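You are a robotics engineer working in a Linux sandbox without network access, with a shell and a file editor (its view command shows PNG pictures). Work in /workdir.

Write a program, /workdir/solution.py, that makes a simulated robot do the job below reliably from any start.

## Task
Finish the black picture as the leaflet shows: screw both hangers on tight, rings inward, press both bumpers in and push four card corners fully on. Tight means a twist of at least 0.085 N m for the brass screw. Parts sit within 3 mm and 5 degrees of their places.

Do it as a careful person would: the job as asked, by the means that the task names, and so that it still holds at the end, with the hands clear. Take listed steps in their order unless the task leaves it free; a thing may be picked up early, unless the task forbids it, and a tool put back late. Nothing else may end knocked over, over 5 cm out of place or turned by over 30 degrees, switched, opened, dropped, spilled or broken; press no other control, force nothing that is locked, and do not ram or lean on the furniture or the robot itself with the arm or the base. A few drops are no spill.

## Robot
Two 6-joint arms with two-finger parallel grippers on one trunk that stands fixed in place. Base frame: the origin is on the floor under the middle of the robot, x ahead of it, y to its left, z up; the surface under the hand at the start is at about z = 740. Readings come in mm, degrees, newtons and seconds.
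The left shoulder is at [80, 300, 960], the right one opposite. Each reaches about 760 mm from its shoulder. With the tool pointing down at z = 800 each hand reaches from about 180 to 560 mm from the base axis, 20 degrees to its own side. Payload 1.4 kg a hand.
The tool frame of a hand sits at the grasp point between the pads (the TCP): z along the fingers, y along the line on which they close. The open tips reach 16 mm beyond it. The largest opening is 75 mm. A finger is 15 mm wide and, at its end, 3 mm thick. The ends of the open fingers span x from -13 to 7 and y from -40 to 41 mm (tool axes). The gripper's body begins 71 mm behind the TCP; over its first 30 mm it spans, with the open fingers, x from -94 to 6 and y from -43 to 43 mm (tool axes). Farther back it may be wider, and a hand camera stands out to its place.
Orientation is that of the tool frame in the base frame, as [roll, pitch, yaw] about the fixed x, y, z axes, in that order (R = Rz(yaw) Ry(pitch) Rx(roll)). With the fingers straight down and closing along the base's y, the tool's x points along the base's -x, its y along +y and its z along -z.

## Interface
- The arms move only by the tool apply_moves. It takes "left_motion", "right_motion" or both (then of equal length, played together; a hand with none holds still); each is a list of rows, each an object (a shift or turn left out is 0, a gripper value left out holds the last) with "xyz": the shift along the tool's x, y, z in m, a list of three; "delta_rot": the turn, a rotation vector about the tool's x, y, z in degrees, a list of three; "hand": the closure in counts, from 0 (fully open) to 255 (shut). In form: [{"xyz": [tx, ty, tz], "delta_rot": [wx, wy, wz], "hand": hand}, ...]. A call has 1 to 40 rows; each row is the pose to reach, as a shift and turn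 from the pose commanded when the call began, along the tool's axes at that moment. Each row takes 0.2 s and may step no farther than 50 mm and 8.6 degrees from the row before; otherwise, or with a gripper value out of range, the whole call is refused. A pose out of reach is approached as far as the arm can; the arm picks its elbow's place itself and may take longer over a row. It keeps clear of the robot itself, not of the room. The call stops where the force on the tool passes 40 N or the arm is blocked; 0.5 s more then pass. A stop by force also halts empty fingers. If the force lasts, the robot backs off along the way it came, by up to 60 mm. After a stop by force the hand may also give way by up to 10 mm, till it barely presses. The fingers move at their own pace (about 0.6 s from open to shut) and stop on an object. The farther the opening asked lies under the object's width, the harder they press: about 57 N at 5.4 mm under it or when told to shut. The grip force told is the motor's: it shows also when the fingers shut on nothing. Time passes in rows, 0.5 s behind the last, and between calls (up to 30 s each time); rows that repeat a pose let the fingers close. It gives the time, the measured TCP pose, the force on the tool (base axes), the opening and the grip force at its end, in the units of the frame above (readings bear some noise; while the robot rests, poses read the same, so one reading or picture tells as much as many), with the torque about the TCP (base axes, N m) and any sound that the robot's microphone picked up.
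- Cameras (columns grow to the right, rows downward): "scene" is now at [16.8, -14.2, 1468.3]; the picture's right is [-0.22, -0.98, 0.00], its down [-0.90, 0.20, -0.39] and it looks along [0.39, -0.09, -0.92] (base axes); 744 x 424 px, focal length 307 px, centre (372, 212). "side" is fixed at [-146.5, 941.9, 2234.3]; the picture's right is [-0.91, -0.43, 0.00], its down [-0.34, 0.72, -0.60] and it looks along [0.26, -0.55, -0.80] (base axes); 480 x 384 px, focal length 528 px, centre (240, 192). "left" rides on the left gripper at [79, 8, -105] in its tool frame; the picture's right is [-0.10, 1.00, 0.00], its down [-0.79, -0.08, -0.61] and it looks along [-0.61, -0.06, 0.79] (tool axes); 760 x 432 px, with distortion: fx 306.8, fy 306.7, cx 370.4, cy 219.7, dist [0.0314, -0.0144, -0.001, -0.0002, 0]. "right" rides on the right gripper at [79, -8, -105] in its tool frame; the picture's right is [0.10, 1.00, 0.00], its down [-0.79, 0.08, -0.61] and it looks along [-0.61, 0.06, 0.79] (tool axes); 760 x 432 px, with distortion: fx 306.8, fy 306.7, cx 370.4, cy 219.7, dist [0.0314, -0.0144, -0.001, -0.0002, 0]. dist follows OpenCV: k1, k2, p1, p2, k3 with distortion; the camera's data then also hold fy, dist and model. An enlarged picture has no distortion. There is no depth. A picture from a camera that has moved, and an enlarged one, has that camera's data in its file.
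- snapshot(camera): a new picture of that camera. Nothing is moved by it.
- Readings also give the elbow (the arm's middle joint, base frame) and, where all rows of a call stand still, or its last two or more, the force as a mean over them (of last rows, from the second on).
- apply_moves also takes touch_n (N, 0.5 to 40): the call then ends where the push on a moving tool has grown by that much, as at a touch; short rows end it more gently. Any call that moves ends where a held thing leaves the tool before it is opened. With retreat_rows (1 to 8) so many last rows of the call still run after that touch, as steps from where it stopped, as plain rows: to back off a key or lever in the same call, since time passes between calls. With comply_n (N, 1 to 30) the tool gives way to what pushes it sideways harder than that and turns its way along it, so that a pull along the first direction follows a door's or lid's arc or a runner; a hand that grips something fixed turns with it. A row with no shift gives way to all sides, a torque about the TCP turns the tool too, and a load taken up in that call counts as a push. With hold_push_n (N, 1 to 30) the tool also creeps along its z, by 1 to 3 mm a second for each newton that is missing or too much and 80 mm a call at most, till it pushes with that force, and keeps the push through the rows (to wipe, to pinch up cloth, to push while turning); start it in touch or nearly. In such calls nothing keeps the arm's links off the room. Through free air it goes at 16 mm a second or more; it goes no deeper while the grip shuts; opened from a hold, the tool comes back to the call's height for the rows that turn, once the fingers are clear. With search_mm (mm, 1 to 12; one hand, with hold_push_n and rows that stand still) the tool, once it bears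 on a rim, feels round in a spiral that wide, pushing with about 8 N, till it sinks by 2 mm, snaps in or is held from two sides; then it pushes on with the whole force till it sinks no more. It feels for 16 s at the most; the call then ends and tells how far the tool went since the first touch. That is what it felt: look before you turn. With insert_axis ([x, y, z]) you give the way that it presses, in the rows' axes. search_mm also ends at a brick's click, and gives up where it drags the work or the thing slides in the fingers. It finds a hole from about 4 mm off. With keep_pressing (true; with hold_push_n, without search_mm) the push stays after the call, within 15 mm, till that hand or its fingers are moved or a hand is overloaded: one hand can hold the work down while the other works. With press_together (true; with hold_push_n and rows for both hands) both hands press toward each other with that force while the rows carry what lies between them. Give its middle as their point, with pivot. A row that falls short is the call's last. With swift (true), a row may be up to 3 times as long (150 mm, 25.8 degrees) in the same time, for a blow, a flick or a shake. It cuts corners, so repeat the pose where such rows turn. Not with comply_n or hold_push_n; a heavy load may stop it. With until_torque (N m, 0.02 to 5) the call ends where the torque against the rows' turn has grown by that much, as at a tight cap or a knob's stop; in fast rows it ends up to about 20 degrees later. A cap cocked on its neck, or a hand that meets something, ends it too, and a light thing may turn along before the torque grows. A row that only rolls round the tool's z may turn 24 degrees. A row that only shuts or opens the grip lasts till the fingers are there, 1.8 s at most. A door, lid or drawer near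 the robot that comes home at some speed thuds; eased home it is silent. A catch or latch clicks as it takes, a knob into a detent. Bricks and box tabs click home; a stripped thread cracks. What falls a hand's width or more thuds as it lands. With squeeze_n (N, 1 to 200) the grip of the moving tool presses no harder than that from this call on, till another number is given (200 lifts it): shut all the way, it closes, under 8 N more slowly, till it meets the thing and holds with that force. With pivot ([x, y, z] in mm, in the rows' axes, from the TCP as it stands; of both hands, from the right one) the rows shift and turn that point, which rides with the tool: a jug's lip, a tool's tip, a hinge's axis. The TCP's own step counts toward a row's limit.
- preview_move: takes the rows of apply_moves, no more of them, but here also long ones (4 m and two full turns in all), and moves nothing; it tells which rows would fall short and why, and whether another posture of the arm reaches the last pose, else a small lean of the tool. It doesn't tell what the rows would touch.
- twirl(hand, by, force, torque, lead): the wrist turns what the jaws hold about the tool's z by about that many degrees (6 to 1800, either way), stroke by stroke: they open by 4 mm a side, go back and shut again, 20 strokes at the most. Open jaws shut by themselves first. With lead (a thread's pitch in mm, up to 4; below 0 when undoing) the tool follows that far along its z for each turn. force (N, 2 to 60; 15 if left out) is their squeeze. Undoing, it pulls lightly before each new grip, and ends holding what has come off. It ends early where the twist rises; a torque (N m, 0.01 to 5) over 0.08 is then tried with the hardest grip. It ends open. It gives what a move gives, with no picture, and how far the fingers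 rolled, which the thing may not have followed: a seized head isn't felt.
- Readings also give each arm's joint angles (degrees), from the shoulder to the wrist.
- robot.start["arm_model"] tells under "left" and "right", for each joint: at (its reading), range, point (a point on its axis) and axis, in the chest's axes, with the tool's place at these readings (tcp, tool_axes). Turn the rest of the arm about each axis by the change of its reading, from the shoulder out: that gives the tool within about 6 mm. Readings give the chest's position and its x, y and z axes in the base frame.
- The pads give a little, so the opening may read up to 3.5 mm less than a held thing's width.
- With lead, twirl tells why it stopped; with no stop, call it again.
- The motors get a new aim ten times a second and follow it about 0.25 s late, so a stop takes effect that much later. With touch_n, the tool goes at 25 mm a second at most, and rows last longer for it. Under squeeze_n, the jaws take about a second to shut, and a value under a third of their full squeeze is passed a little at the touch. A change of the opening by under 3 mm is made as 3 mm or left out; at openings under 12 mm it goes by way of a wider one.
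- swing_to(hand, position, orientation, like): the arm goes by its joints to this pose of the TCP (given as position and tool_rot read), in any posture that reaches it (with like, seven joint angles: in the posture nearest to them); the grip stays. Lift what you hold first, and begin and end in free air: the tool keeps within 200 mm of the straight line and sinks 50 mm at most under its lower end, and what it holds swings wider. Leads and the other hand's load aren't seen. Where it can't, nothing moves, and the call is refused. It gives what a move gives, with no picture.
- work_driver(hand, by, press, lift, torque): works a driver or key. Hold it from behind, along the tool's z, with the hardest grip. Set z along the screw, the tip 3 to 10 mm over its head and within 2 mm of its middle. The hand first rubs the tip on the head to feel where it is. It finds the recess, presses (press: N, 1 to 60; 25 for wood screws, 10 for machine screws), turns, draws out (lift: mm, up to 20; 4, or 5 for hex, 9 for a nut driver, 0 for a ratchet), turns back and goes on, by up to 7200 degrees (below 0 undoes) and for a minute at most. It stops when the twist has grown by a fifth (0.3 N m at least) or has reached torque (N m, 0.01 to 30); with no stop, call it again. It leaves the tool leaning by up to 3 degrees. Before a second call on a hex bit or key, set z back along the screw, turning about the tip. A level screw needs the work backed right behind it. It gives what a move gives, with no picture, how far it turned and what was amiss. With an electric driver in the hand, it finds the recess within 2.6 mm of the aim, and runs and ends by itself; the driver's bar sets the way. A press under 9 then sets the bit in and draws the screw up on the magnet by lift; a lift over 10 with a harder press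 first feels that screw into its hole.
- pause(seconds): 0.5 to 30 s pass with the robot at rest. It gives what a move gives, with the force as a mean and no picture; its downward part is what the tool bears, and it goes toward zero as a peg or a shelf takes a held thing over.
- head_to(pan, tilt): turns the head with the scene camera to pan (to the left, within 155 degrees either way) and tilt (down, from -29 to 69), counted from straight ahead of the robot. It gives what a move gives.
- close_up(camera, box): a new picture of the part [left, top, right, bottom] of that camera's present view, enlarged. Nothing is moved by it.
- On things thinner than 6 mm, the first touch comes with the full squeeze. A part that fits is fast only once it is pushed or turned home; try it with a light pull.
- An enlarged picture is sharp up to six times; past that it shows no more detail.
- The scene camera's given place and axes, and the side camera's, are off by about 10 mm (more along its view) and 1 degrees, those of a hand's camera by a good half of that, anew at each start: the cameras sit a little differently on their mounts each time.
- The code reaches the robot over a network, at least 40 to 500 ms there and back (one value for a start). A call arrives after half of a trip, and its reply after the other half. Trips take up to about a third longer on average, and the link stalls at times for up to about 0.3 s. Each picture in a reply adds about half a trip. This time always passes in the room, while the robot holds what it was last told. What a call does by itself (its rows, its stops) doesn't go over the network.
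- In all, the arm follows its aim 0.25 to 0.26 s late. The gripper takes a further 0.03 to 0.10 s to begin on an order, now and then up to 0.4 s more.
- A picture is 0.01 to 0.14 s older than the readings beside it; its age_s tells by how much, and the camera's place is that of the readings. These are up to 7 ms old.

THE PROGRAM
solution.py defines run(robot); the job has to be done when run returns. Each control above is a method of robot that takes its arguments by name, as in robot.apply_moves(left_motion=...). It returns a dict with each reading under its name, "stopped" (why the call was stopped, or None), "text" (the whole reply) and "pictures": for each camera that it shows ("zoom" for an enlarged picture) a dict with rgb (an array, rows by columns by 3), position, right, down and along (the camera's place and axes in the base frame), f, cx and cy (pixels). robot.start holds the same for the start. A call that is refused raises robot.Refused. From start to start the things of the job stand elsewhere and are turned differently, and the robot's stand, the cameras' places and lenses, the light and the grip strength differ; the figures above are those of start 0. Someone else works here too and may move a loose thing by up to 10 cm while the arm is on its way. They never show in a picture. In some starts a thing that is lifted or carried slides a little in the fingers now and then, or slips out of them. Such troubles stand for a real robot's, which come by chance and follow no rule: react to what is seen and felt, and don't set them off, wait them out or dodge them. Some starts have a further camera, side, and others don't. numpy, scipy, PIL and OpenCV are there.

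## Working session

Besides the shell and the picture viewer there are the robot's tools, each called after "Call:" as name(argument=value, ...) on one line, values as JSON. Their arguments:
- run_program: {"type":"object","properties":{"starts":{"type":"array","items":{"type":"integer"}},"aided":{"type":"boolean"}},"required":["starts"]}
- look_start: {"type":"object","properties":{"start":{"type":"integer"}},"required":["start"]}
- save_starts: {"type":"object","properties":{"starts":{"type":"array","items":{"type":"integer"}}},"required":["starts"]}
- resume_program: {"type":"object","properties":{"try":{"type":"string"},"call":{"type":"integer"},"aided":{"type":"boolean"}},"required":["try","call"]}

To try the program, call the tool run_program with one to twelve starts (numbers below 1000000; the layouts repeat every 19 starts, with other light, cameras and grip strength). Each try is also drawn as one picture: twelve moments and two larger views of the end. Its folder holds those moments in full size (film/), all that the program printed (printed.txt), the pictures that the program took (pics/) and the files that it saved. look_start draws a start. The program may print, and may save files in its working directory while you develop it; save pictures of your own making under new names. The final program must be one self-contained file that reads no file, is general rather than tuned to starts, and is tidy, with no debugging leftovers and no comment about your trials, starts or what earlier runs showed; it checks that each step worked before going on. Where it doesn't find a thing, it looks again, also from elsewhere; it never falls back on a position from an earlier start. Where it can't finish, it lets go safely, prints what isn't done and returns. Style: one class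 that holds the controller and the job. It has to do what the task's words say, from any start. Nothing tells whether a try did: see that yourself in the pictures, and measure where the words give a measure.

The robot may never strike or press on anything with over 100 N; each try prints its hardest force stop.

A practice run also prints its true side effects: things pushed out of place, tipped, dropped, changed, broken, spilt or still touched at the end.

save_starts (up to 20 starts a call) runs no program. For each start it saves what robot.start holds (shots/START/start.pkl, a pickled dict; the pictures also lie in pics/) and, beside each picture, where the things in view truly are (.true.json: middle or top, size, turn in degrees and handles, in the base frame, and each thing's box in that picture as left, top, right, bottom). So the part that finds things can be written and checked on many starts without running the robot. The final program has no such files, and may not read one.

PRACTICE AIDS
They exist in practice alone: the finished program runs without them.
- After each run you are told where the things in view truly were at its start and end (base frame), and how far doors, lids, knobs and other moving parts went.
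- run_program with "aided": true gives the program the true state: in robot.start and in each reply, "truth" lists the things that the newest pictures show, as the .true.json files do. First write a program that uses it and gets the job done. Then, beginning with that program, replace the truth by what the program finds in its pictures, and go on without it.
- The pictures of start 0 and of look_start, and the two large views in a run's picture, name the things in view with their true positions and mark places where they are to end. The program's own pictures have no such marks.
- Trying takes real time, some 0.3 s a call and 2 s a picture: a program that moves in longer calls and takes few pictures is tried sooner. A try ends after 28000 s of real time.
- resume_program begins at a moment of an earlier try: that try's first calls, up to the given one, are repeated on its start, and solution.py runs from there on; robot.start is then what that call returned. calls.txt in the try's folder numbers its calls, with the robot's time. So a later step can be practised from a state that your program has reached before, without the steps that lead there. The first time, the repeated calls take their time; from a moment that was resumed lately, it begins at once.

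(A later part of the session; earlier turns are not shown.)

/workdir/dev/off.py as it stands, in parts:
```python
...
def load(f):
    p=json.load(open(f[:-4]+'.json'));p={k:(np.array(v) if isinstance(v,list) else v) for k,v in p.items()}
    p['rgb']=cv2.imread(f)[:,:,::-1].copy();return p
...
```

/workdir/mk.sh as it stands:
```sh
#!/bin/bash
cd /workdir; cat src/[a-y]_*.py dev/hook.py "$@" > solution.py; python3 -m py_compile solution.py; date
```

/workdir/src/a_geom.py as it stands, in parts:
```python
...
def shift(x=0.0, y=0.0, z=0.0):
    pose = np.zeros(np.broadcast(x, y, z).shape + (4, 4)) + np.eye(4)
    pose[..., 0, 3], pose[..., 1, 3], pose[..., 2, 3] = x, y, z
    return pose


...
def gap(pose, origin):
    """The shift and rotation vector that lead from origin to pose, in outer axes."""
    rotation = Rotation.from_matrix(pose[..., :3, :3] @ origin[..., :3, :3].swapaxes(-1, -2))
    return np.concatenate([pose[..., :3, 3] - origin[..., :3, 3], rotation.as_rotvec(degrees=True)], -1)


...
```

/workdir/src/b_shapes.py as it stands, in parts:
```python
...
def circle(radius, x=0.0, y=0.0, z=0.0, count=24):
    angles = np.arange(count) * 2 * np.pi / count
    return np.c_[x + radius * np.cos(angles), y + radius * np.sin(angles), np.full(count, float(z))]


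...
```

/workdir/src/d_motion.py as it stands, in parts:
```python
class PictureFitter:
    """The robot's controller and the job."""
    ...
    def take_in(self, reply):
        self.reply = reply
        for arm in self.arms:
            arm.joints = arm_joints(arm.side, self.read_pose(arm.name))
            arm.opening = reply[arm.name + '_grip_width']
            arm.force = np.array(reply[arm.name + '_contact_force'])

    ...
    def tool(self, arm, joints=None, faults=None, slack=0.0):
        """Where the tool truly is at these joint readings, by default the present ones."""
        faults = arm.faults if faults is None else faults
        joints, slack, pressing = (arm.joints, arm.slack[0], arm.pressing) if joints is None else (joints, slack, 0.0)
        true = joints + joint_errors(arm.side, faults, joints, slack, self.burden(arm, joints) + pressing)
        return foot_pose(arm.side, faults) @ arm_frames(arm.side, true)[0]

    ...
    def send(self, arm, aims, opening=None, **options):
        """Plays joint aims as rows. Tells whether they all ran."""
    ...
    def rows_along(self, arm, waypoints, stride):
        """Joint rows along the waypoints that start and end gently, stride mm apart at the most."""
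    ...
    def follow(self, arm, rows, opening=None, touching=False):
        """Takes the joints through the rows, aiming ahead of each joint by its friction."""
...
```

```bash
cd /workdir && cat dev/hook.py dev/full.py dev/fake.py; ls runs/035_start8 | head -30; grep -n "STICTION\|STIFFNESS" src/a_geom.py; sed -n '/^def joint_errors/,/^def foot_pose/p' src/a_geom.py
```

```text
import sys, time, pickle, traceback
np.set_printoptions(precision=2, suppress=True, linewidth=220)
class Spy:
    def __init__(s, robot):
        s._r = robot; s.start = robot.start; s.Refused = robot.Refused; s.n = 0; s.truth = {}; s.clock = robot.start.get('clock', 0); s.things = robot.start.get('truth', [])
    def __getattr__(s, name):
        f = getattr(s._r, name)
        def g(**k):
            r = f(**k); s.n += 1; s.clock = r.get('clock', s.clock)
            if r.get('truth'): s.things = r['truth']
            if name not in ('snapshot', 'close_up'):
                for l in r['text'].split('\n'):
                    if 'stops so far' not in l and not l.startswith(('left_', 'right_', 'clock', 'chest', 'head', 'left joints', 'right joints')): print(f'   >> #{s.n}', l[:260])
            return r
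        return g
VIEWS = []
_look = PictureFitter.look
def look(self, arm=None, points=None):
    v = _look(self, arm, points); v.index = len(VIEWS)
    VIEWS.append(dict(call=self.robot.n, arm=arm and arm.name, pose=v.pose.copy(), tool=self.tool(arm) if arm else None, opening=arm and arm.opening, by=sys._getframe(1).f_code.co_name, fits=[]))
    return v
PictureFitter.look = look
MOVES = []
_send = PictureFitter.send
def send(self, arm, aims, *a, **k):
    j0, a0 = arm.joints, arm.aim; r = _send(self, arm, aims, *a, **k)
    MOVES.append(dict(call=self.robot.n, side=arm.side, j0=j0, a0=a0, aims=aims, j1=arm.joints, raw=self.reply.get(arm.name + '_joint angles'), by=sys._getframe(2).f_code.co_name)); return r
PictureFitter.send = send
def state(job):
    return {k: v for k, v in job.__dict__.items() if k not in ('robot', 'reply')}
def checkpoint(job, tag=''):
    pickle.dump(state(job), open(f'state_{job.robot.n}.pkl', 'wb')); print(f'== checkpoint {tag} call {job.robot.n} t={job.robot.clock}')
def tell(job, *names):
    for t in job.robot.things:
        if any(n in t['name'] for n in names): print('   truth', t['name'], t['centre'], t.get('yaw'), t.get('tilt'), t.get('now', ''), t.get('axis', ''))
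def run(robot):
    out = sys.stdout; sys.stdout = open('out.txt', 'w', buffering=1); t0 = time.time()
    spy = Spy(robot)
    try: experiment(spy)
    except Exception: traceback.print_exc(file=sys.stdout); print('EXC', file=out)
    print('wall', time.time() - t0, 'cpu', time.process_time(), 'views', len(VIEWS))
    pickle.dump(VIEWS, open('views.pkl', 'wb')); pickle.dump(MOVES, open('moves.pkl', 'wb'))
def draw(view, items, name=None, scale=1, crop=False):
    im=cv2.resize(np.clip(view.image,0,255).astype(np.uint8),None,fx=scale,fy=scale,interpolation=cv2.INTER_CUBIC)
    for model,pose in items:
        pts,n,_=outline(view,model,pose)
        for u in (project(view,carry(pose,pts))+.5)*scale-.5:
            if abs(u).max()<1e4: cv2.circle(im,(int(u[0]*16),int(u[1]*16)),12,(255,0,255),-1,cv2.LINE_AA,4)
    if name: cv2.imwrite(name,im[:,:,::-1])
    return im
_align = align
def align(view, model, *a, **k):
    f = _align(view, model, *a, **k)
    if getattr(view, 'index', 1e9) < len(VIEWS): VIEWS[view.index]['fits'].append((model.name, inverse(view.pose) @ f.pose, f.score))
    return f
def resume(robot, path, call=None):
    job = PictureFitter.__new__(PictureFitter); job.robot = robot
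    job.__dict__.update(pickle.load(open('/workdir/runs/' + path, 'rb')))
    M = {m.name: m for m in globals().values() if isinstance(m, Record) and hasattr(m, 'pieces')}
    for p in job.parts + [job.driver]:
        if hasattr(p, 'model'): p.model = M[p.model.name]
    for a in job.arms: a.__dict__.setdefault('weight', 0)
    job.__dict__.setdefault('random',np.random.default_rng(0))
    robot.n = call or int(path.split('_')[-1][:-4])
    job.take_in(robot.pause(seconds=0.5))
    return job
def report(job,arm):
    print(arm.name,'faults',arm.faults,'stiction',arm.stiction)
    for s in arm.sightings: print('   ',s.joints,gap(job.tool(arm,s.joints,None,s.slack)@job.camera(arm)@s.seen,s.place))
    if arm.finger_sighting: print('   fingers',gap(job.camera(arm)@arm.finger_sighting.seen,np.eye(4)))
KINDS={'corner protector':CORNER,'strap hanger':HANGER,'brass screw':SCREW,'wall bumper':BUMPER}
FRAMES=[(350,-66),(500,-66),(550,-66),(550,34),(500,-116),(550,-66),(350,-116),(500,-16),(450,-166),(500,-66),(400,-16),(400,-66),(400,-66),(400,-166),(450,-16),(500,-116),(400,-16),(400,34),(350,-66)]
def true_parts(job,layout,things=None):
    import glob,json
    G=job.picture@inverse(shift(*FRAMES[layout],824));job.gauge=G
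    T=things or {(t['name'],tuple(t['centre'])):t for f in glob.glob(f'/workdir/shots/{layout}/pics/*.true.json') for t in json.load(open(f))['things']}.values()
    job.parts=[]
    for t in sorted(T,key=lambda t:(t['name'],t['centre'])):
        if t['name'] in KINDS:
            m=KINDS[t['name']];R=turn('z',t['yaw'])@turn('y',0 if m is CORNER else t['tilt'])
            p=shift(*t['centre'])@R@shift(*{'corner':(0,0,-3.5),'hanger':(-10,0,-11.3),'screw':(0,0,-8),'bumper':(0,0,-7.8)}[m.name])
            job.parts.append(Record(name=f'{m.name} {sum(q.model is m for q in job.parts)}',model=m,pose=G@p,done=False,setbacks=0,relays=0))
    return {p.name:p for p in job.parts}
def truth(job,*names):
    F=(inverse(job.gauge)@job.picture)[:3,3]
    for t in job.robot.things:
        if any(n in t['name'] for n in names) and norm(t['centre'][:2]-F[:2])<190: print('   TRUTH',t['name'][-12:],t['centre']-F,t.get('yaw'),t.get('tilt'),t.get('now',''),t.get('axis',''),t['pivot']-F if 'pivot' in t else '')
NAMES={v.name:k for k,v in KINDS.items()}
MID={'corner':(0,0,3.5),'hanger':(10,0,11.3),'screw':(0,0,8),'bumper':(0,0,7.8)}
def frame_of(job):
    t=[t for t in job.robot.things if 'black picture' in t['name']]
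    if t: job.F=shift(*t[0]['centre'][:2],824)@turn('z',(t[0]['yaw']+45)%90-45)
    return getattr(job,'F',None)
def true_offset(job,part):
    if not job.robot.things: return
    F=frame_of(job);goal=carry(part.seat,MID[part.model.name]);T=[t for t in job.robot.things if t['name']==NAMES[part.model.name]]
    if T and F is not None:
        t=min(T,key=lambda t:norm(carry(inverse(F),t['centre'])-goal));print('      TRUE',carry(inverse(F),t['centre'])-goal,'yaw',t['yaw'],'tilt',t['tilt']);return 1
def truth(job,*names):
    F=frame_of(job)
    for t in job.robot.things:
        if F is not None and any(n in t['name'] for n in names) and norm(t['centre'][:2]-F[:2,3])<190: print('      TRUTH',t['name'][-12:],carry(inverse(F),t.get('pivot',t['centre'])),t.get('yaw'),t.get('tilt'),t.get('now',''),t.get('axis',''))
def where(job,arm,T,pt,tag=''):
    print('  ',tag,'err',gap(job.tool(arm)@shift(*pt),T@shift(*pt)),'F',arm.force,'w',arm.opening,'#',job.robot.n)
def stages(job,s,b,c): return s*('s' in STAGES),b*('b' in STAGES),c*('c' in STAGES)
def experiment(robot):
    job=PictureFitter(robot)
    try: job.work()
    finally:
        checkpoint(job)
        for p in job.parts: print('FINAL',p.name,None if p.pose is None else job.offset(p),p.setbacks);true_offset(job,p)
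import glob,json,pickle,time,sys
exec(''.join(open(f).read() for f in sorted(glob.glob('/workdir/src/[a-y]_*.py')))+open('/workdir/dev/hook.py').read())
def things(L): return list({(t['name'],tuple(t['centre'])):t for f in glob.glob(f'/workdir/shots/{L}/pics/*.true.json') for t in json.load(open(f))['things']}.values())
def fake(L):
    R=Record(start=pickle.load(open(f'/workdir/shots/{L}/start.pkl','rb')),n=0);job=PictureFitter(R);T={t['name']:t for t in things(L)}
    job.picture=shift(*FRAMES[L],824);self=job
    for a in job.arms: a.joints=a.aim=np.array([52.0*a.side,-22,112,84,0,-20*a.side]);a.calibrated=True
    self.set_box('table', shift(z=TABLE_Z), (0, -1500, -60), (1500, 1500, 0))
    self.set_box('picture', self.picture, (*-PICTURE_HALF, -PICTURE_THICKNESS), (*PICTURE_HALF, 0))
    self.set_box('cradle', self.picture, (-139, -22, -84), (139, 22, -10))
    self.set_box('cradle across', self.picture, (-22, -114, -84), (22, 114, -10))
    d=T['electric cross screwdriver'];D=shift(*d['centre'][:2],757)@turn('z',d['yaw']+90)
    job.driver=Record(name='driver',model=DRIVER,pose=D);B=D@shift(-85,30,-6);c=T.get('corner board') or dict(centre=np.mean([t['centre'] for t in things(L) if 'protector' in t['name']],0),yaw=T['corner protector']['yaw']+90);job.boards=[B,shift(*c['centre'][:2],751)@turn('z',c['yaw']+90)]
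    for m,p in zip((PARTS_BOARD,CORNER_BOARD),job.boards): self.set_box(m.name,p,m.points.min(0),m.points.max(0))
    self.set_box('rack', self.boards[0], (-21, -94, 0), (9, 79, 7))
    self.set_box('fence', self.picture, (-600, -900, -200), (800, -590, 800))
    l=T.get('hanger leaflet');LP=shift(*l['centre'][:2],740)@turn('z',l['yaw']+90)@shift(-78) if l else job.picture@shift(240,0,-84)
    self.set_box('leaflet', LP @ LEAFLET_LEAN, (-4, -220, 0), (60, 220, 308))
    self.set_box('block', D@shift(z=-6), BLOCK.points.min(0), BLOCK.points.max(0))
    self.set_box('driver', D, (-26, -24, 60), (26, 24, 222))
    true_parts(job,L)
    return job
def loadpic(f):
    p=json.load(open(f[:-4]+'.json'));p['rgb']=cv2.imread(f)[:,:,::-1].copy();return p
def offline(d,which=0):
    S=sorted(glob.glob(f'/workdir/runs/{d}/state_*.pkl'),key=lambda f:int(f.split('_')[-1][:-4]))
    job=PictureFitter.__new__(PictureFitter);job.robot=Record(n=0,clock=0);job.__dict__.update(pickle.load(open(S[which] if which<=0 else f'/workdir/runs/{d}/state_{which}.pkl','rb')))
    M={m.name:m for m in globals().values() if isinstance(m,Record) and hasattr(m,'pieces')}
    for p in job.parts+[job.driver]+getattr(job,'slots',[]):
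        if hasattr(p,'model'): p.model=M[p.model.name]
    for a in job.arms: a.__dict__.setdefault('pressing',np.zeros(6))
    V=pickle.load(open(f'/workdir/runs/{d}/views.pkl','rb'))
    F=sorted(glob.glob(f"/workdir/runs/{d}/pics/*.png"),key=lambda f:int(f.split('/')[-1].split('_')[0]))[-len(V):]
    def get(i):
        v=view_of(loadpic(F[i]),V[i]['pose'].copy());v.info=V[i];v.index=1000+i;T=V[i]['tool']
        if T is not None:
            hide(v,[carry(T,p) for p in [(FINGER+(0,V[i]['opening']/2,0))*(1,s,1) for s in (1,-1)]+[PALM]],2)
            a=[a for a in job.arms if a.name==V[i]['arm']][0];a.joints=job.joints_for(a,T)
        return v
    get.n=len(V);return job,get
def tile(ims,cols,out='/tmp/m.png'):
    h=max(i.shape[0] for i in ims);w=max(i.shape[1] for i in ims);M=np.zeros((h*((len(ims)+cols-1)//cols),w*cols,3),np.uint8)
    for k,i in enumerate(ims): M[k//cols*h:k//cols*h+i.shape[0],k%cols*w:k%cols*w+i.shape[1]]=i
    cv2.imwrite(out,M[:,:,::-1])
calls.txt
film
film.png
moves.pkl
out.txt
pics
printed.txt
solution.py
state_319.pkl
state_357.pkl
state_464.pkl
state_487.pkl
state_49.pkl
state_493.pkl
state_62.pkl
views.pkl
97:STICTION = np.array([0.2, 0.4, 0.4, 0.25, 0.25, 0.25])
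98:STIFFNESS = np.array([1.4, 1.4, 1.4, 0.175, 0.175, 0.175])  # N m a degree
def joint_errors(side, faults, joints, slack=0.0, torques=np.zeros(6)):
    """By how much the joints truly lie beyond their readings while they exert these torques on the world."""
    errors = np.zeros(np.shape(joints)) + faults[OFFSETS]
    errors[..., 0] += faults[PLAY] * slack
    errors[..., 1:5] += faults[SAG] * (gravity_torques(side, joints) - torques[..., 1:5])
    return errors


def foot_pose(side, faults):
```

```bash
cd /workdir && cat > dev/t44.py <<'E'
import pickle,sys,numpy as np
np.set_printoptions(precision=2,suppress=True,linewidth=200,sign=' ',floatmode='fixed')
M=pickle.load(open(f'runs/{sys.argv[1]}/moves.pkl','rb'));a,b=int(sys.argv[2]),int(sys.argv[3])
first=1
for m in M:
    if a<=m['call']<=b:
        if first: print('q',m['j1'],m['raw']);first=0
        f=lambda v:' '.join(f'{x:5.2f}' if abs(x)>=.025 else '    .' for x in v)
        print(m['call'],m['by'][:6].ljust(6),len(m['aims']),'dq',f(m['j1']-m['j0']),'| lag',f(m['aims'][-1]-m['j1']))
E
python3 dev/t44.py 035_start8 255 312
```

```text
q [  5.56  38.14  82.28  54.02  14.32  60.82] [5.6, 38.1, 0.0, 82.3, 54.0, 75.7, -60.8]
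256 glide  4 dq     .  2.24  1.15 -3.50  0.40     . | lag  0.12  0.15  0.48 -0.27  0.17 -0.23
258 lower  1 dq  0.09 -0.03     .     .     . -0.10 | lag  0.15  0.43  0.26 -0.27  0.21 -0.10
259 lower  1 dq  0.05     .     .     .     .  0.05 | lag  0.15  0.44  0.29 -0.30  0.21 -0.10
261 lower  4 dq     .  0.29  0.18 -0.71     . -0.08 | lag  0.13  0.53  0.80 -0.67  0.22     .
265 glide  2 dq     . -0.31 -0.18  0.69     . -0.05 | lag  0.23 -0.55 -0.11  0.17 -0.25 -0.35
267 lower  1 dq  0.08     .     .     .     .     . | lag  0.23 -0.38 -0.34  0.20 -0.16 -0.24
268 lower  1 dq  0.22     . -0.51  0.16 -0.07 -0.20 | lag  0.14 -0.34  0.08 -0.03 -0.08 -0.05
269 lower  1 dq -0.04 -0.08  0.24 -0.28  0.04     . | lag  0.17 -0.11 -0.05  0.24 -0.15     .
270 lower  1 dq  0.05     . -0.05  0.16 -0.04     . | lag  0.13     .  0.10  0.12 -0.14  0.04
271 lower  1 dq     .  0.08  0.31 -0.19  0.11  0.16 | lag  0.12  0.07 -0.15  0.28 -0.27 -0.07
272 lower  1 dq -0.10     . -0.08  0.12 -0.09     . | lag  0.18  0.07 -0.11  0.15 -0.24 -0.08
273 lower  1 dq     .     .     .     .  0.10  0.09 | lag  0.23  0.12 -0.16  0.13 -0.33 -0.17
275 lower  4 dq  0.04  0.12  0.17 -0.73     . -0.05 | lag  0.19  0.42  0.41 -0.29 -0.32 -0.13
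279 glide  2 dq -0.22 -0.13  0.04  0.98 -0.30 -0.17 | lag -0.06 -0.66  0.43     . -0.26 -0.14
281 lower  1 dq     . -0.20 -0.06     . -0.14     . | lag -0.17 -0.21  0.22  0.12 -0.09 -0.15
282 lower  1 dq -0.03 -0.05  0.15 -0.15  0.09  0.03 | lag -0.15     .     .  0.12 -0.18 -0.11
283 lower  1 dq     . -0.08  0.11 -0.14 -0.06 -0.10 | lag -0.13  0.22 -0.15  0.13 -0.15  0.05
284 lower  1 dq  0.05  0.11 -0.16  0.06     .  0.05 | lag -0.15  0.25 -0.05 -0.04 -0.16  0.08
285 lower  1 dq -0.05 -0.11  0.09 -0.11  0.04     . | lag -0.12  0.48 -0.16     . -0.22  0.13
287 lower  5 dq     .  0.22  0.33 -1.22 -0.03 -0.06 | lag -0.12  0.75  0.38 -0.14 -0.20  0.19
291 glide  2 dq     . -0.91  0.72  0.63     .  0.38 | lag -0.17 -0.13  0.08  0.39  0.44  0.05
293 lower  1 dq -0.06     .  0.10  0.03  0.32     . | lag -0.09 -0.15  0.09  0.07 -0.08  0.26
294 lower  1 dq -0.03  0.10 -0.19  0.10     .  0.03 | lag -0.10     .  0.16 -0.24 -0.14  0.32
295 lower  1 dq     . -0.12  0.23 -0.54     .  0.36 | lag -0.13  0.35 -0.15  0.12 -0.18  0.03
296 lower  1 dq -0.04  0.07 -0.10 -0.06 -0.04     . | lag -0.12  0.46 -0.05  0.19 -0.17 -0.06
297 lower  1 dq -0.03  0.13 -0.05  0.11  0.10  0.08 | lag -0.09  0.47  0.05  0.17 -0.27 -0.22
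298 lower  1 dq     .  0.08 -0.12  0.10 -0.07 -0.28 | lag -0.08  0.46  0.19  0.14 -0.22 -0.04
299 lower  1 dq  0.04 -0.04  0.46 -0.44     . -0.04 | lag -0.09  0.56 -0.24  0.64 -0.24     .
301 lower  1 dq -0.04     .  0.04 -0.06     . -0.06 | lag  0.09  0.45 -0.32  0.84 -0.21 -0.11
302 lower  1 dq  0.17     . -0.13  0.20  0.04 -0.05 | lag  0.09  0.31 -0.22  0.80 -0.22 -0.20
303 lower  1 dq     .     .     .  0.11  0.05  0.04 | lag  0.14  0.25 -0.24  0.79 -0.30 -0.35
305 lower  4 dq  0.07 -0.06  0.09 -0.15 -0.06 -0.09 | lag  0.07  0.62  0.21  0.07 -0.24 -0.26
309 glide  2 dq -0.13  0.58 -1.37  1.36 -0.27  0.35 | lag -0.12  0.40 -0.22  0.36 -0.04  0.26
311 lower  4 dq  0.04  0.47     . -0.60  0.04  0.03 | lag -0.16  0.40  0.55 -0.41 -0.23  0.17
```

```bash
cd /workdir && cat > dev/t45.py <<'E'
import pickle,sys,numpy as np,cv2
W=260;runs=sys.argv[1:]
im=np.full((W*len(runs),W*5,3),255,np.uint8)
for r,run in enumerate(runs):
    M=pickle.load(open(f'runs/{run}/moves.pkl','rb'))
    for j in range(5):
        P=lambda x,y:(int(j*W+W/2+np.clip(x,-1.25,1.25)*100),int(r*W+W/2-np.clip(y,-1.25,1.25)*100))
        for g in (-1,-.5,0,.5,1):
            c=(200,200,200) if g else (0,0,0);cv2.line(im,P(g,-1.2),P(g,1.2),c);cv2.line(im,P(-1.2,g),P(1.2,g),c)
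        cv2.line(im,P(-1.2,-1.2),P(1.2,1.2),(200,255,200))
        for m in M:
            if len(m['aims'])==1 and m['by'] in('pinch','lower','hang_corner','fit_bumper') and m['side']==-1:
                cv2.circle(im,P(m['aims'][0][j]-m['j0'][j],m['j1'][j]-m['j0'][j]),2,(255,0,0) if m['by']!='lower' else (0,0,255),-1)
cv2.imwrite('/tmp/m.png',im)
E
python3 dev/t45.py 035_start8 035_start17 035_start0 035_start14
```

```text
(no output)
```

View /tmp/m.png

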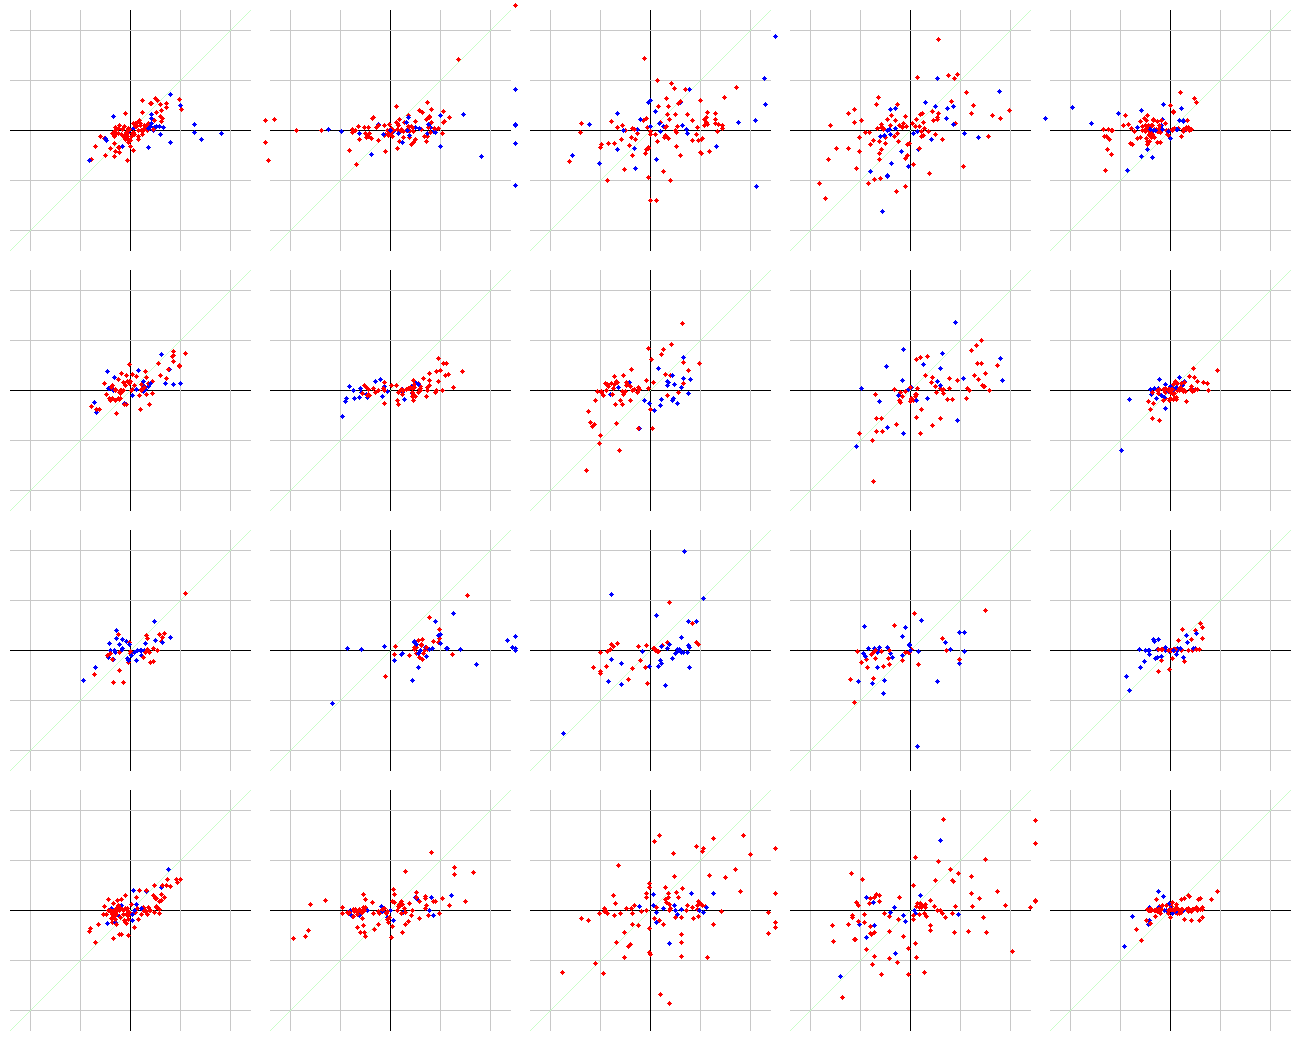

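```bash
cd /workdir && cat > dev/t46.py <<'E'
import pickle,sys,numpy as np
np.set_printoptions(precision=2,suppress=True,linewidth=200,sign=' ',floatmode='fixed')
for run in sys.argv[1:]:
    M=[m for m in pickle.load(open(f'runs/{run}/moves.pkl','rb')) if m['side']==-1]
    R=np.array([m['raw'] for m in M]);J=np.array([m['j1'] for m in M])
    R=np.c_[R[:,0],R[:,1],R[:,3],R[:,4],90-R[:,5],-R[:,6]]
    print(run,(J-R).mean(0),(J-R).std(0))
    f=lambda v:' '.join(f'{x:5.2f}' if abs(x)>=.025 else '    .' for x in v)
n=0
for i,m in enumerate(M):
    if m['by']=='pinch' and n<40:
        n+=1;print(m['call'],len(m['aims']),'da',f((m['aims'][-1]-M[i-1]['aims'][-1])[:5]),'| dq',f((m['j1']-m['j0'])[:5]),'| lag',f((m['aims'][-1]-m['j1'])[:5]),'| a0-',f((m['a0']-M[i-1]['aims'][-1])[:5]))
E
python3 dev/t46.py 035_start8 035_start17 035_start14
```

```text
035_start8 [-0.00 -0.01  0.02 -0.01  0.00  0.00] [ 0.03  0.05  0.08  0.07  0.05  0.04]
035_start17 [-0.00 -0.01  0.03 -0.01  0.00  0.00] [ 0.04  0.05  0.08  0.07  0.05  0.04]
035_start14 [ 0.00 -0.01  0.03 -0.02 -0.00  0.00] [ 0.03  0.05  0.08  0.08  0.05  0.04]
49 1 da  0.04  0.10 -0.26  0.42  0.09 | dq  0.22 -0.06 -0.08  0.12 -0.07 | lag  0.09  0.49  0.39 -0.55 -0.30 | a0- -0.07  0.03 -0.16  0.54  0.20
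50 1 da -0.03  0.12 -0.08 -0.14 -0.15 | dq  0.06  0.15     . -0.67 -0.36 | lag     .  0.47  0.31 -0.03 -0.09 | a0-     .     .     .     .     .
51 1 da     . -0.05  0.11  0.08     . | dq -0.10  0.13  0.17 -0.04  0.19 | lag  0.13  0.28  0.25  0.09 -0.30 | a0-     .     .     .     .     .
52 2 da     .     .     .     .     . | dq -0.04  0.03 -0.03  0.09 -0.05 | lag  0.17  0.25  0.28     . -0.25 | a0-     .     .     .     .     .
97 1 da -0.22  0.05 -0.11  0.10  0.08 | dq  0.19 -0.03  0.04 -0.11 -0.11 | lag -0.16  0.16 -0.15  0.07 -0.10 | a0- -0.39  0.31 -0.30 -0.11  0.03
98 1 da  0.05 -0.24  0.21  0.23  0.03 | dq -0.06  0.03 -0.12  0.69  0.14 | lag -0.05 -0.11  0.18 -0.39 -0.20 | a0-     .     .     .     .     .
99 1 da  0.07 -0.19  0.07  0.05     . | dq -0.04 -0.05     .  0.15     . | lag  0.07 -0.26  0.25 -0.49 -0.22 | a0-     .     .     .     .     .
100 1 da  0.10 -0.14     .     .     . | dq  0.18     . -0.04 -0.15 -0.15 | lag     . -0.38  0.32 -0.35 -0.07 | a0-     .     .     .     .     .
101 2 da     .     .     .     .     . | dq     .     .  0.13  0.09     . | lag     . -0.36  0.19 -0.45 -0.08 | a0-     .     .     .     .     .
197 1 da     .  0.10 -0.13  0.17     . | dq  0.40     .  0.05 -0.15  0.07 | lag     .  0.40  0.19 -0.20 -0.08 | a0- -0.26  0.11 -0.06  0.22 -0.18
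198 1 da     . -0.05 -0.06     .  0.04 | dq     .     .     . -0.03     . | lag -0.06  0.34  0.12 -0.17 -0.03 | a0-     .     .     .     .     .
199 1 da -0.03 -0.06 -0.06     .  0.04 | dq     .  0.11 -0.03     .     . | lag -0.10  0.17  0.09 -0.18     . | a0-     .     .     .     .     .
200 1 da -0.04 -0.13 -0.06  0.03  0.03 | dq     . -0.11  0.04 -0.43 -0.04 | lag -0.15  0.14     .  0.29  0.06 | a0-     .     .     .     .     .
201 1 da -0.04 -0.14  0.05  0.20  0.06 | dq     .     .  0.15 -0.04     . | lag -0.20     . -0.12  0.53  0.11 | a0-     .     .     .     .     .
202 2 da     .     .     .     .     . | dq -0.07 -0.03 -0.03  0.26     . | lag -0.14  0.04 -0.09  0.27  0.10 | a0-     .     .     .     .     .
240 1 da     .  0.06 -0.08  0.19 -0.06 | dq -0.13  0.13 -0.34  0.08     . | lag -0.09  0.13  0.54 -0.44  0.14 | a0-  0.10  0.16  0.05  0.27     .
241 1 da     . -0.15  0.03     . -0.07 | dq  0.05 -0.08  0.03 -0.27     . | lag -0.13  0.06  0.53 -0.16  0.09 | a0-     .     .     .     .     .
242 1 da     . -0.13  0.10  0.09 -0.07 | dq -0.12     .  0.17 -0.05     . | lag     . -0.06  0.46     .     . | a0-     .     .     .     .     .
243 1 da  0.07 -0.16  0.03  0.06 -0.06 | dq     .     .     .     .     . | lag  0.05 -0.22  0.50  0.05 -0.06 | a0-     .     .     .     .     .
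244 1 da  0.07 -0.16  0.03  0.06 -0.06 | dq     . -0.06     .  0.14  0.03 | lag  0.10 -0.33  0.55 -0.04 -0.15 | a0-     .     .     .     .     .
245 2 da     .     .     .     .     . | dq     .  0.03 -0.11  0.24     . | lag  0.12 -0.36  0.66 -0.28 -0.17 | a0-     .     .     .     .     .
```

```bash
cd /workdir && cat > dev/e_noise.py <<'E'
def experiment(robot):
    job=PictureFitter(robot);arm=job.arms[0]
    q=np.array([5.56,25,82.28,64,14.32,60.82])
    job.follow(arm,job.rows_along(arm,[arm.joints,q],30))
    f=lambda v:' '.join(f'{x:5.2f}' if abs(x)>=.025 else '    .' for x in v)
    def series(tag,fn,n):
        print(tag);P=[];Q=[];q0=arm.joints;p0=job.tool(arm)
        for i in range(n):
            fn(i);P.append(gap(job.tool(arm)@shift(z=25),p0@shift(z=25))[:3]);Q.append(arm.joints-q0)
            print('  ',f(Q[-1]),'|',f(P[-1]),'| lag',f(arm.aim-arm.joints),'F',arm.force,robot.clock)
        print(' std',np.std(P,0),np.std(Q,0))
    series('same',lambda i:job.send(arm,np.array([arm.aim])),10)
    series('pause',lambda i:job.take_in(robot.pause(seconds=.5)),4)
    c=arm.joints.copy()
    series('centre',lambda i:job.send(arm,np.array([c])),10)
    series('five',lambda i:job.send(arm,np.array([c]*5)),8)
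    series('tiny',lambda i:job.send(arm,np.array([c+0.01*(i%2)])),10)
    series('j4',lambda i:job.send(arm,np.array([c+0.08*i*np.eye(6)[3]])),14)
    c=arm.joints.copy()
    series('j4 touch',lambda i:job.send(arm,np.array([c-0.08*i*np.eye(6)[3]]),touch_n=40),14)
    c=arm.joints.copy()
    series('j2',lambda i:job.send(arm,np.array([c+0.1*i*np.eye(6)[1]])),14)
E
./mk.sh dev/e_noise.py
```

```text
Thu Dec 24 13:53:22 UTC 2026
```

Call:
run_program(starts=[8], aided=true)

```text
start 8: the program ran to its end; ended at 97 s after 85 calls; force stops 0; side effects: none; picture: runs/036_start8/film.png
truly, at the start (base frame, mm): corner protector middle [373.0, 185.0, 754.0], turned -175.0 degrees; corner protector middle [381.0, 86.0, 754.0], turned -175.0 degrees; corner protector middle [497.0, 95.0, 754.0], turned -175.0 degrees; corner protector middle [489.0, 195.0, 754.0], turned -175.0 degrees; strap hanger middle [407.0, -506.0, 762.0], turned -89.0 degrees; strap hanger middle [323.0, -533.0, 762.0], turned 88.0 degrees; brass screw middle [541.0, -400.0, 759.0], turned 52.0 degrees; wall bumper middle [469.0, -516.0, 759.0], turned -103.0 degrees; brass screw middle [302.0, -425.0, 748.0], turned 78.0 degrees; wall bumper middle [569.0, -406.0, 759.0], turned -101.0 degrees; electric cross screwdriver middle [530.0, -510.0, 910.0], turned -90.0 degrees; hanger board middle [445.0, -481.0, 748.0], turned -90.0 degrees; black picture frame middle [450.0, -166.0, 813.0], turned -90.0 degrees; corner board middle [435.0, 140.0, 745.0], turned -85.0 degrees; tool block middle [530.0, -511.0, 786.0], turned -90.0 degrees; picture cradle middle [450.0, -166.0, 777.0], turned -90.0 degrees
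truly, at the end (base frame, mm): corner protector middle [373.0, 185.0, 754.0], turned -175.0 degrees; corner protector middle [381.0, 86.0, 754.0], turned -175.0 degrees; corner protector middle [497.0, 95.0, 754.0], turned -175.0 degrees; corner protector middle [489.0, 195.0, 754.0], turned -175.0 degrees; strap hanger middle [407.0, -506.0, 762.0], turned -89.0 degrees; strap hanger middle [323.0, -533.0, 762.0], turned 88.0 degrees; brass screw middle [541.0, -400.0, 759.0], turned 52.0 degrees; wall bumper middle [569.0, -406.0, 759.0], turned -101.0 degrees; black picture frame middle [450.0, -166.0, 813.0], turned -90.0 degrees; picture cradle middle [450.0, -166.0, 777.0], turned -90.0 degrees; electric cross screwdriver middle [530.0, -510.0, 910.0], turned -90.0 degrees; hanger board middle [445.0, -481.0, 748.0], turned -90.0 degrees; tool block middle [530.0, -511.0, 786.0], turned -90.0 degrees; hanger leaflet middle [774.0, -260.0, 873.0], turned -76.0 degrees; corner board middle [435.0, 140.0, 745.0], turned -85.0 degrees
```

```bash
cd /workdir && cut -c1-104 runs/036_start8/out.txt
```

```text
same
       .     .     .     .     .     . |     .     .     . | lag  0.20  0.39 -0.39 -0.26  0.25  0.25 F [
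       .     .     .     .     .     . |     .     .  0.10 | lag  0.20  0.39 -0.37 -0.28  0.25  0.25 F [
       .     .     .     .     .     . |     .     .  0.10 | lag  0.20  0.39 -0.37 -0.28  0.25  0.25 F [
    0.05 -0.04  0.04 -0.10 -0.06 -0.07 |  0.23  0.18  0.09 | lag  0.15  0.43 -0.43 -0.16  0.31  0.32 F [
    0.04     .     . -0.09 -0.06 -0.07 |  0.33  0.18  0.09 | lag  0.15  0.41 -0.39 -0.17  0.31  0.31 F [
    0.04     .     . -0.09 -0.06 -0.07 |  0.33  0.18  0.09 | lag  0.15  0.41 -0.39 -0.17  0.31  0.31 F [
    0.04     .     . -0.09 -0.06 -0.07 |  0.33  0.18  0.09 | lag  0.15  0.41 -0.39 -0.17  0.31  0.31 F [
    0.06     . -0.03 -0.08 -0.06 -0.08 |  0.43  0.28  0.09 | lag  0.14  0.38 -0.36 -0.18  0.31  0.33 F [
    0.06     . -0.03 -0.08 -0.06 -0.08 |  0.43  0.28  0.09 | lag  0.14  0.38 -0.36 -0.18  0.31  0.33 F [
    0.06     . -0.03 -0.08 -0.06 -0.08 |  0.43  0.28  0.09 | lag  0.14  0.38 -0.36 -0.18  0.31  0.33 F [
 std [0.18 0.11 0.03] [0.02 0.01 0.02 0.05 0.03 0.03]
pause
       .     .     .     .     .     . |     .     .     . | lag  0.14  0.38 -0.36 -0.18  0.31  0.33 F [
       .     . -0.04     .     .     . |  0.10  0.10     . | lag  0.13  0.36 -0.32 -0.19  0.31  0.34 F [
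       .     . -0.06  0.03     .     . |  0.10  0.10  0.10 | lag  0.13  0.36 -0.30 -0.21  0.31  0.34 F [
       .  0.03 -0.07  0.06     .  0.09 |  0.09  0.10  0.10 | lag  0.13  0.35 -0.29 -0.24  0.30  0.24 F [
 std [0.04 0.04 0.05] [0.01 0.01 0.03 0.02 0.01 0.04]
centre
   -0.04 -0.05  0.11 -0.16 -0.06 -0.08 |  0.24 -0.42 -0.10 | lag  0.04  0.05 -0.11  0.16  0.06  0.08 F [
   -0.04 -0.05  0.11 -0.16 -0.06 -0.08 |  0.24 -0.42 -0.10 | lag  0.04  0.05 -0.11  0.16  0.06  0.08 F [
   -0.04 -0.05  0.11 -0.16 -0.06 -0.08 |  0.24 -0.42 -0.10 | lag  0.04  0.05 -0.11  0.16  0.06  0.08 F [
   -0.04 -0.05  0.11 -0.16 -0.06 -0.08 |  0.24 -0.42 -0.10 | lag  0.04  0.05 -0.11  0.16  0.06  0.08 F [
   -0.04 -0.05  0.11 -0.16 -0.06 -0.08 |  0.24 -0.42 -0.10 | lag  0.04  0.05 -0.11  0.16  0.06  0.08 F [
   -0.04 -0.05  0.11 -0.16 -0.06 -0.08 |  0.24 -0.42 -0.10 | lag  0.04  0.05 -0.11  0.16  0.06  0.08 F [
   -0.04 -0.05  0.11 -0.16 -0.06 -0.08 |  0.24 -0.42 -0.10 | lag  0.04  0.05 -0.11  0.16  0.06  0.08 F [
   -0.04 -0.05  0.11 -0.16 -0.06 -0.08 |  0.24 -0.42 -0.10 | lag  0.04  0.05 -0.11  0.16  0.06  0.08 F [
   -0.03 -0.05  0.10 -0.16 -0.06 -0.10 |  0.24 -0.32 -0.11 | lag  0.03  0.05 -0.10  0.16  0.06  0.10 F [
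   -0.03 -0.05  0.10 -0.16 -0.06 -0.10 |  0.24 -0.32 -0.11 | lag  0.03  0.05 -0.10  0.16  0.06  0.10 F [
 std [0.   0.04 0.  ] [0.01 0.   0.   0.   0.   0.01]
five
       .     .     .     .     .     . |     .     .     . | lag  0.03  0.05 -0.10  0.16  0.06  0.10 F [
       .     .     .     .     .     . |     .     .     . | lag  0.03  0.05 -0.10  0.16  0.06  0.10 F [
       .     .     .     .     .     . |     .     .     . | lag  0.03  0.05 -0.10  0.16  0.06  0.10 F [
       .     .     .     .     .     . |     .     .     . | lag  0.03  0.05 -0.10  0.16  0.06  0.10 F [
       .     .     .     .     .     . |     .     .     . | lag  0.03  0.05 -0.10  0.16  0.06  0.10 F [
       .     .     .     .     .     . |     .     .     . | lag  0.03  0.05 -0.10  0.16  0.06  0.10 F [
       .     .     .     .     .     . |     .     .     . | lag  0.03  0.05 -0.10  0.16  0.06  0.10 F [
       .     .     .     .     .     . |     .     .     . | lag  0.03  0.05 -0.10  0.16  0.06  0.10 F [
 std [0. 0. 0.] [0. 0. 0. 0. 0. 0.]
tiny
       .     .     .  0.03     .  0.10 |     .     .     . | lag  0.03  0.04 -0.09  0.13  0.04     . F [
       .     .     .  0.03     .  0.10 |     .     .     . | lag  0.04  0.05 -0.08  0.14  0.05     . F [
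       .     .     .  0.03     .  0.10 |     .     .     . | lag  0.03  0.04 -0.09  0.13  0.04     . F [
    0.03     .     .     .     .  0.07 | -0.11  0.20     . | lag     .  0.07 -0.11  0.16  0.06  0.04 F [
       .  0.08 -0.12  0.15  0.06  0.11 | -0.14  0.22     . | lag     .     .     .     .     .     . F [
       .  0.05 -0.08  0.14  0.06  0.11 | -0.24  0.22     . | lag     .     .     .  0.03     .     . F [
       .  0.05 -0.06  0.12  0.06  0.11 | -0.24  0.22 -0.09 | lag     .     . -0.04  0.04     .     . F [
       .  0.05 -0.06  0.12  0.06  0.11 | -0.24  0.22 -0.09 | lag     .     . -0.03  0.05     .     . F [
       .  0.05 -0.06  0.12  0.06  0.11 | -0.24  0.22 -0.09 | lag     .     . -0.04  0.04     .     . F [
       .  0.05 -0.06  0.12  0.06  0.11 | -0.24  0.22 -0.09 | lag     .     . -0.03  0.05     .     . F [
 std [0.1  0.1  0.05] [0.01 0.03 0.04 0.05 0.02 0.01]
j4
       .     .     .     .     .     . |     .     .     . | lag     .     . -0.04  0.04     .     . F [
    0.03 -0.07  0.12 -0.06     . -0.03 | -0.30  0.20 -0.10 | lag     .  0.06 -0.16  0.18     .     . F [
       . -0.04  0.19 -0.06  0.05     . | -0.64  0.12 -0.59 | lag     .  0.04 -0.24  0.26 -0.05 -0.03 F [
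       . -0.04  0.22 -0.08  0.05  0.03 | -0.64     . -0.69 | lag  0.03  0.04 -0.26  0.36 -0.05 -0.05 F [
       . -0.06  0.25 -0.09  0.05     . | -0.74  0.12 -0.69 | lag     .  0.06 -0.29  0.46 -0.05 -0.03 F [
   -0.18 -0.09  0.53 -0.21     .  0.04 | -1.38 -1.40 -1.78 | lag  0.20  0.09 -0.57  0.65     . -0.05 F [
       . -0.06  0.45 -0.05 -0.04     . | -1.94 -0.33 -1.69 | lag     .  0.05 -0.49  0.57  0.04     . F [
   -0.08 -0.11  0.46 -0.03  0.06  0.06 | -1.92 -0.59 -1.37 | lag  0.10  0.11 -0.50  0.63 -0.06 -0.07 F [
   -0.03 -0.06  0.43     . -0.04     . | -1.94 -0.53 -1.59 | lag  0.04  0.06 -0.47  0.70  0.04 -0.03 F [
   -0.13 -0.14  0.62  0.42  0.14 -0.04 | -4.82 -0.87 -1.94 | lag  0.14  0.14 -0.66  0.34 -0.14  0.03 F [
   -0.11 -0.21  0.69  0.32  0.09 -0.08 | -4.69 -0.89 -1.84 | lag  0.12  0.21 -0.73  0.53 -0.09  0.07 F [
   -0.11 -0.21  0.69  0.32  0.09 -0.08 | -4.69 -0.89 -1.84 | lag  0.12  0.21 -0.73  0.61 -0.09  0.07 F [
   -0.11 -0.16  0.61  0.46  0.15  0.04 | -4.93 -0.76 -1.84 | lag  0.13  0.16 -0.66  0.54 -0.15 -0.06 F [
   -0.11 -0.16  0.61  0.46  0.15  0.04 | -4.93 -0.76 -1.84 | lag  0.13  0.16 -0.66  0.62 -0.15 -0.06 F [
 std [1.89 0.48 0.68] [0.06 0.06 0.22 0.23 0.06 0.04]
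j4 touch
    0.03     .  0.22 -0.25     . -0.03 |     .  0.20 -1.10 | lag -0.03     . -0.22  0.25     .  0.03 F [
    0.04     .  0.22 -0.25     . -0.04 |     .  0.30 -1.10 | lag -0.04     . -0.22  0.17     .  0.04 F [
    0.04     .  0.22 -0.25     . -0.04 |     .  0.30 -1.10 | lag -0.04     . -0.22  0.09     .  0.04 F [
    0.04     .  0.22 -0.25     . -0.04 |     .  0.30 -1.10 | lag -0.04     . -0.22     .     .  0.04 F [
    0.16 -0.22  0.92 -1.04 -0.07 -0.14 |  0.17  0.98 -2.60 | lag -0.16  0.22 -0.92  0.72  0.07  0.14 F [
    0.06 -0.17  0.77 -0.93 -0.07 -0.14 |  0.48  0.28 -2.20 | lag -0.06  0.17 -0.77  0.53  0.07  0.14 F [
    0.07 -0.06  0.50 -0.76 -0.05 -0.04 |  0.98  0.38 -1.81 | lag -0.07  0.06 -0.50  0.28  0.05  0.04 F [
    0.07 -0.11  0.32 -0.75 -0.06 -0.11 |  1.87  0.49 -0.62 | lag -0.07  0.11 -0.32  0.19  0.06  0.11 F [
    0.18 -0.13  0.34 -1.07  0.11 -0.10 |  3.06  1.97 -0.51 | lag -0.18  0.13 -0.34  0.43 -0.11  0.10 F [
       . -0.13  0.38 -1.10  0.11 -0.13 |  3.18  0.77 -0.61 | lag     .  0.13 -0.38  0.38 -0.11  0.13 F [
    0.05 -0.12  0.36 -1.08  0.12 -0.07 |  3.17  1.07 -0.61 | lag -0.05  0.12 -0.36  0.28 -0.12  0.07 F [
   -0.11 -0.12  0.19 -1.03  0.17 -0.04 |  3.93  0.19  0.19 | lag  0.11  0.12 -0.19  0.15 -0.17  0.04 F [
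       . -0.14  0.24 -1.04  0.06 -0.13 |  3.62  0.55  0.08 | lag     .  0.14 -0.24  0.08 -0.06  0.13 F [
   -0.04 -0.09  0.03 -0.99  0.12 -0.03 |  4.46  0.58  0.68 | lag  0.04  0.09 -0.03 -0.05 -0.12  0.03 F [
 std [1.66 0.47 0.87] [0.07 0.08 0.23 0.34 0.08 0.04]
j2
    0.06     .  0.07 -0.07     . -0.06 | -0.10  0.40 -0.20 | lag -0.06     . -0.07  0.07     .  0.06 F [
    0.09 -0.03  0.12 -0.20 -0.06 -0.11 |  0.23  0.48 -0.31 | lag -0.09  0.13 -0.12  0.20  0.06  0.11 F [
    0.09 -0.03  0.12 -0.20 -0.06 -0.11 |  0.23  0.48 -0.31 | lag -0.09  0.23 -0.12  0.20  0.06  0.11 F [
    0.10  0.04  0.46 -0.44  0.03 -0.08 | -0.46  0.81 -2.29 | lag -0.10  0.26 -0.46  0.44 -0.03  0.08 F [
    0.14  0.04  0.86 -0.62  0.04 -0.07 | -1.66  1.00 -4.08 | lag -0.14  0.36 -0.86  0.62 -0.04  0.07 F [
       .     .  0.85 -0.57  0.04 -0.04 | -1.65  0.10 -3.88 | lag     .  0.48 -0.85  0.57 -0.04  0.04 F [
    0.07     .  0.84 -0.59  0.03 -0.10 | -1.65  0.50 -3.88 | lag -0.07  0.58 -0.84  0.59 -0.03  0.10 F [
    0.12  0.04  0.82 -0.66     . -0.06 | -1.23  0.69 -3.89 | lag -0.12  0.66 -0.82  0.66     .  0.06 F [
   -0.06  0.28  0.53 -0.34  0.13     . | -1.31 -0.06 -4.18 | lag  0.06  0.52 -0.53  0.34 -0.13     . F [
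   -0.05  0.40  0.53 -0.37  0.18     . | -1.25  0.15 -4.98 | lag  0.05  0.50 -0.53  0.37 -0.18     . F [
   -0.08  0.43  0.49 -0.45  0.14     . | -0.72 -0.16 -4.99 | lag  0.08  0.57 -0.49  0.45 -0.14     . F [
   -0.09  1.06  0.06     .  0.14     . | -1.16 -0.28 -7.30 | lag  0.09  0.04 -0.06     . -0.14     . F [
       .  1.02     .  0.07  0.14     . | -1.36  0.22 -6.90 | lag     .  0.18     . -0.07 -0.14     . F [
       .  1.01  0.07 -0.05  0.09     . | -1.03  0.20 -7.01 | lag     .  0.29 -0.07  0.05 -0.09     . F [
 std [0.64 0.36 2.31] [0.08 0.41 0.32 0.24 0.08 0.04]
wall 86.18458366394043 cpu 1.152097821 views 0
```

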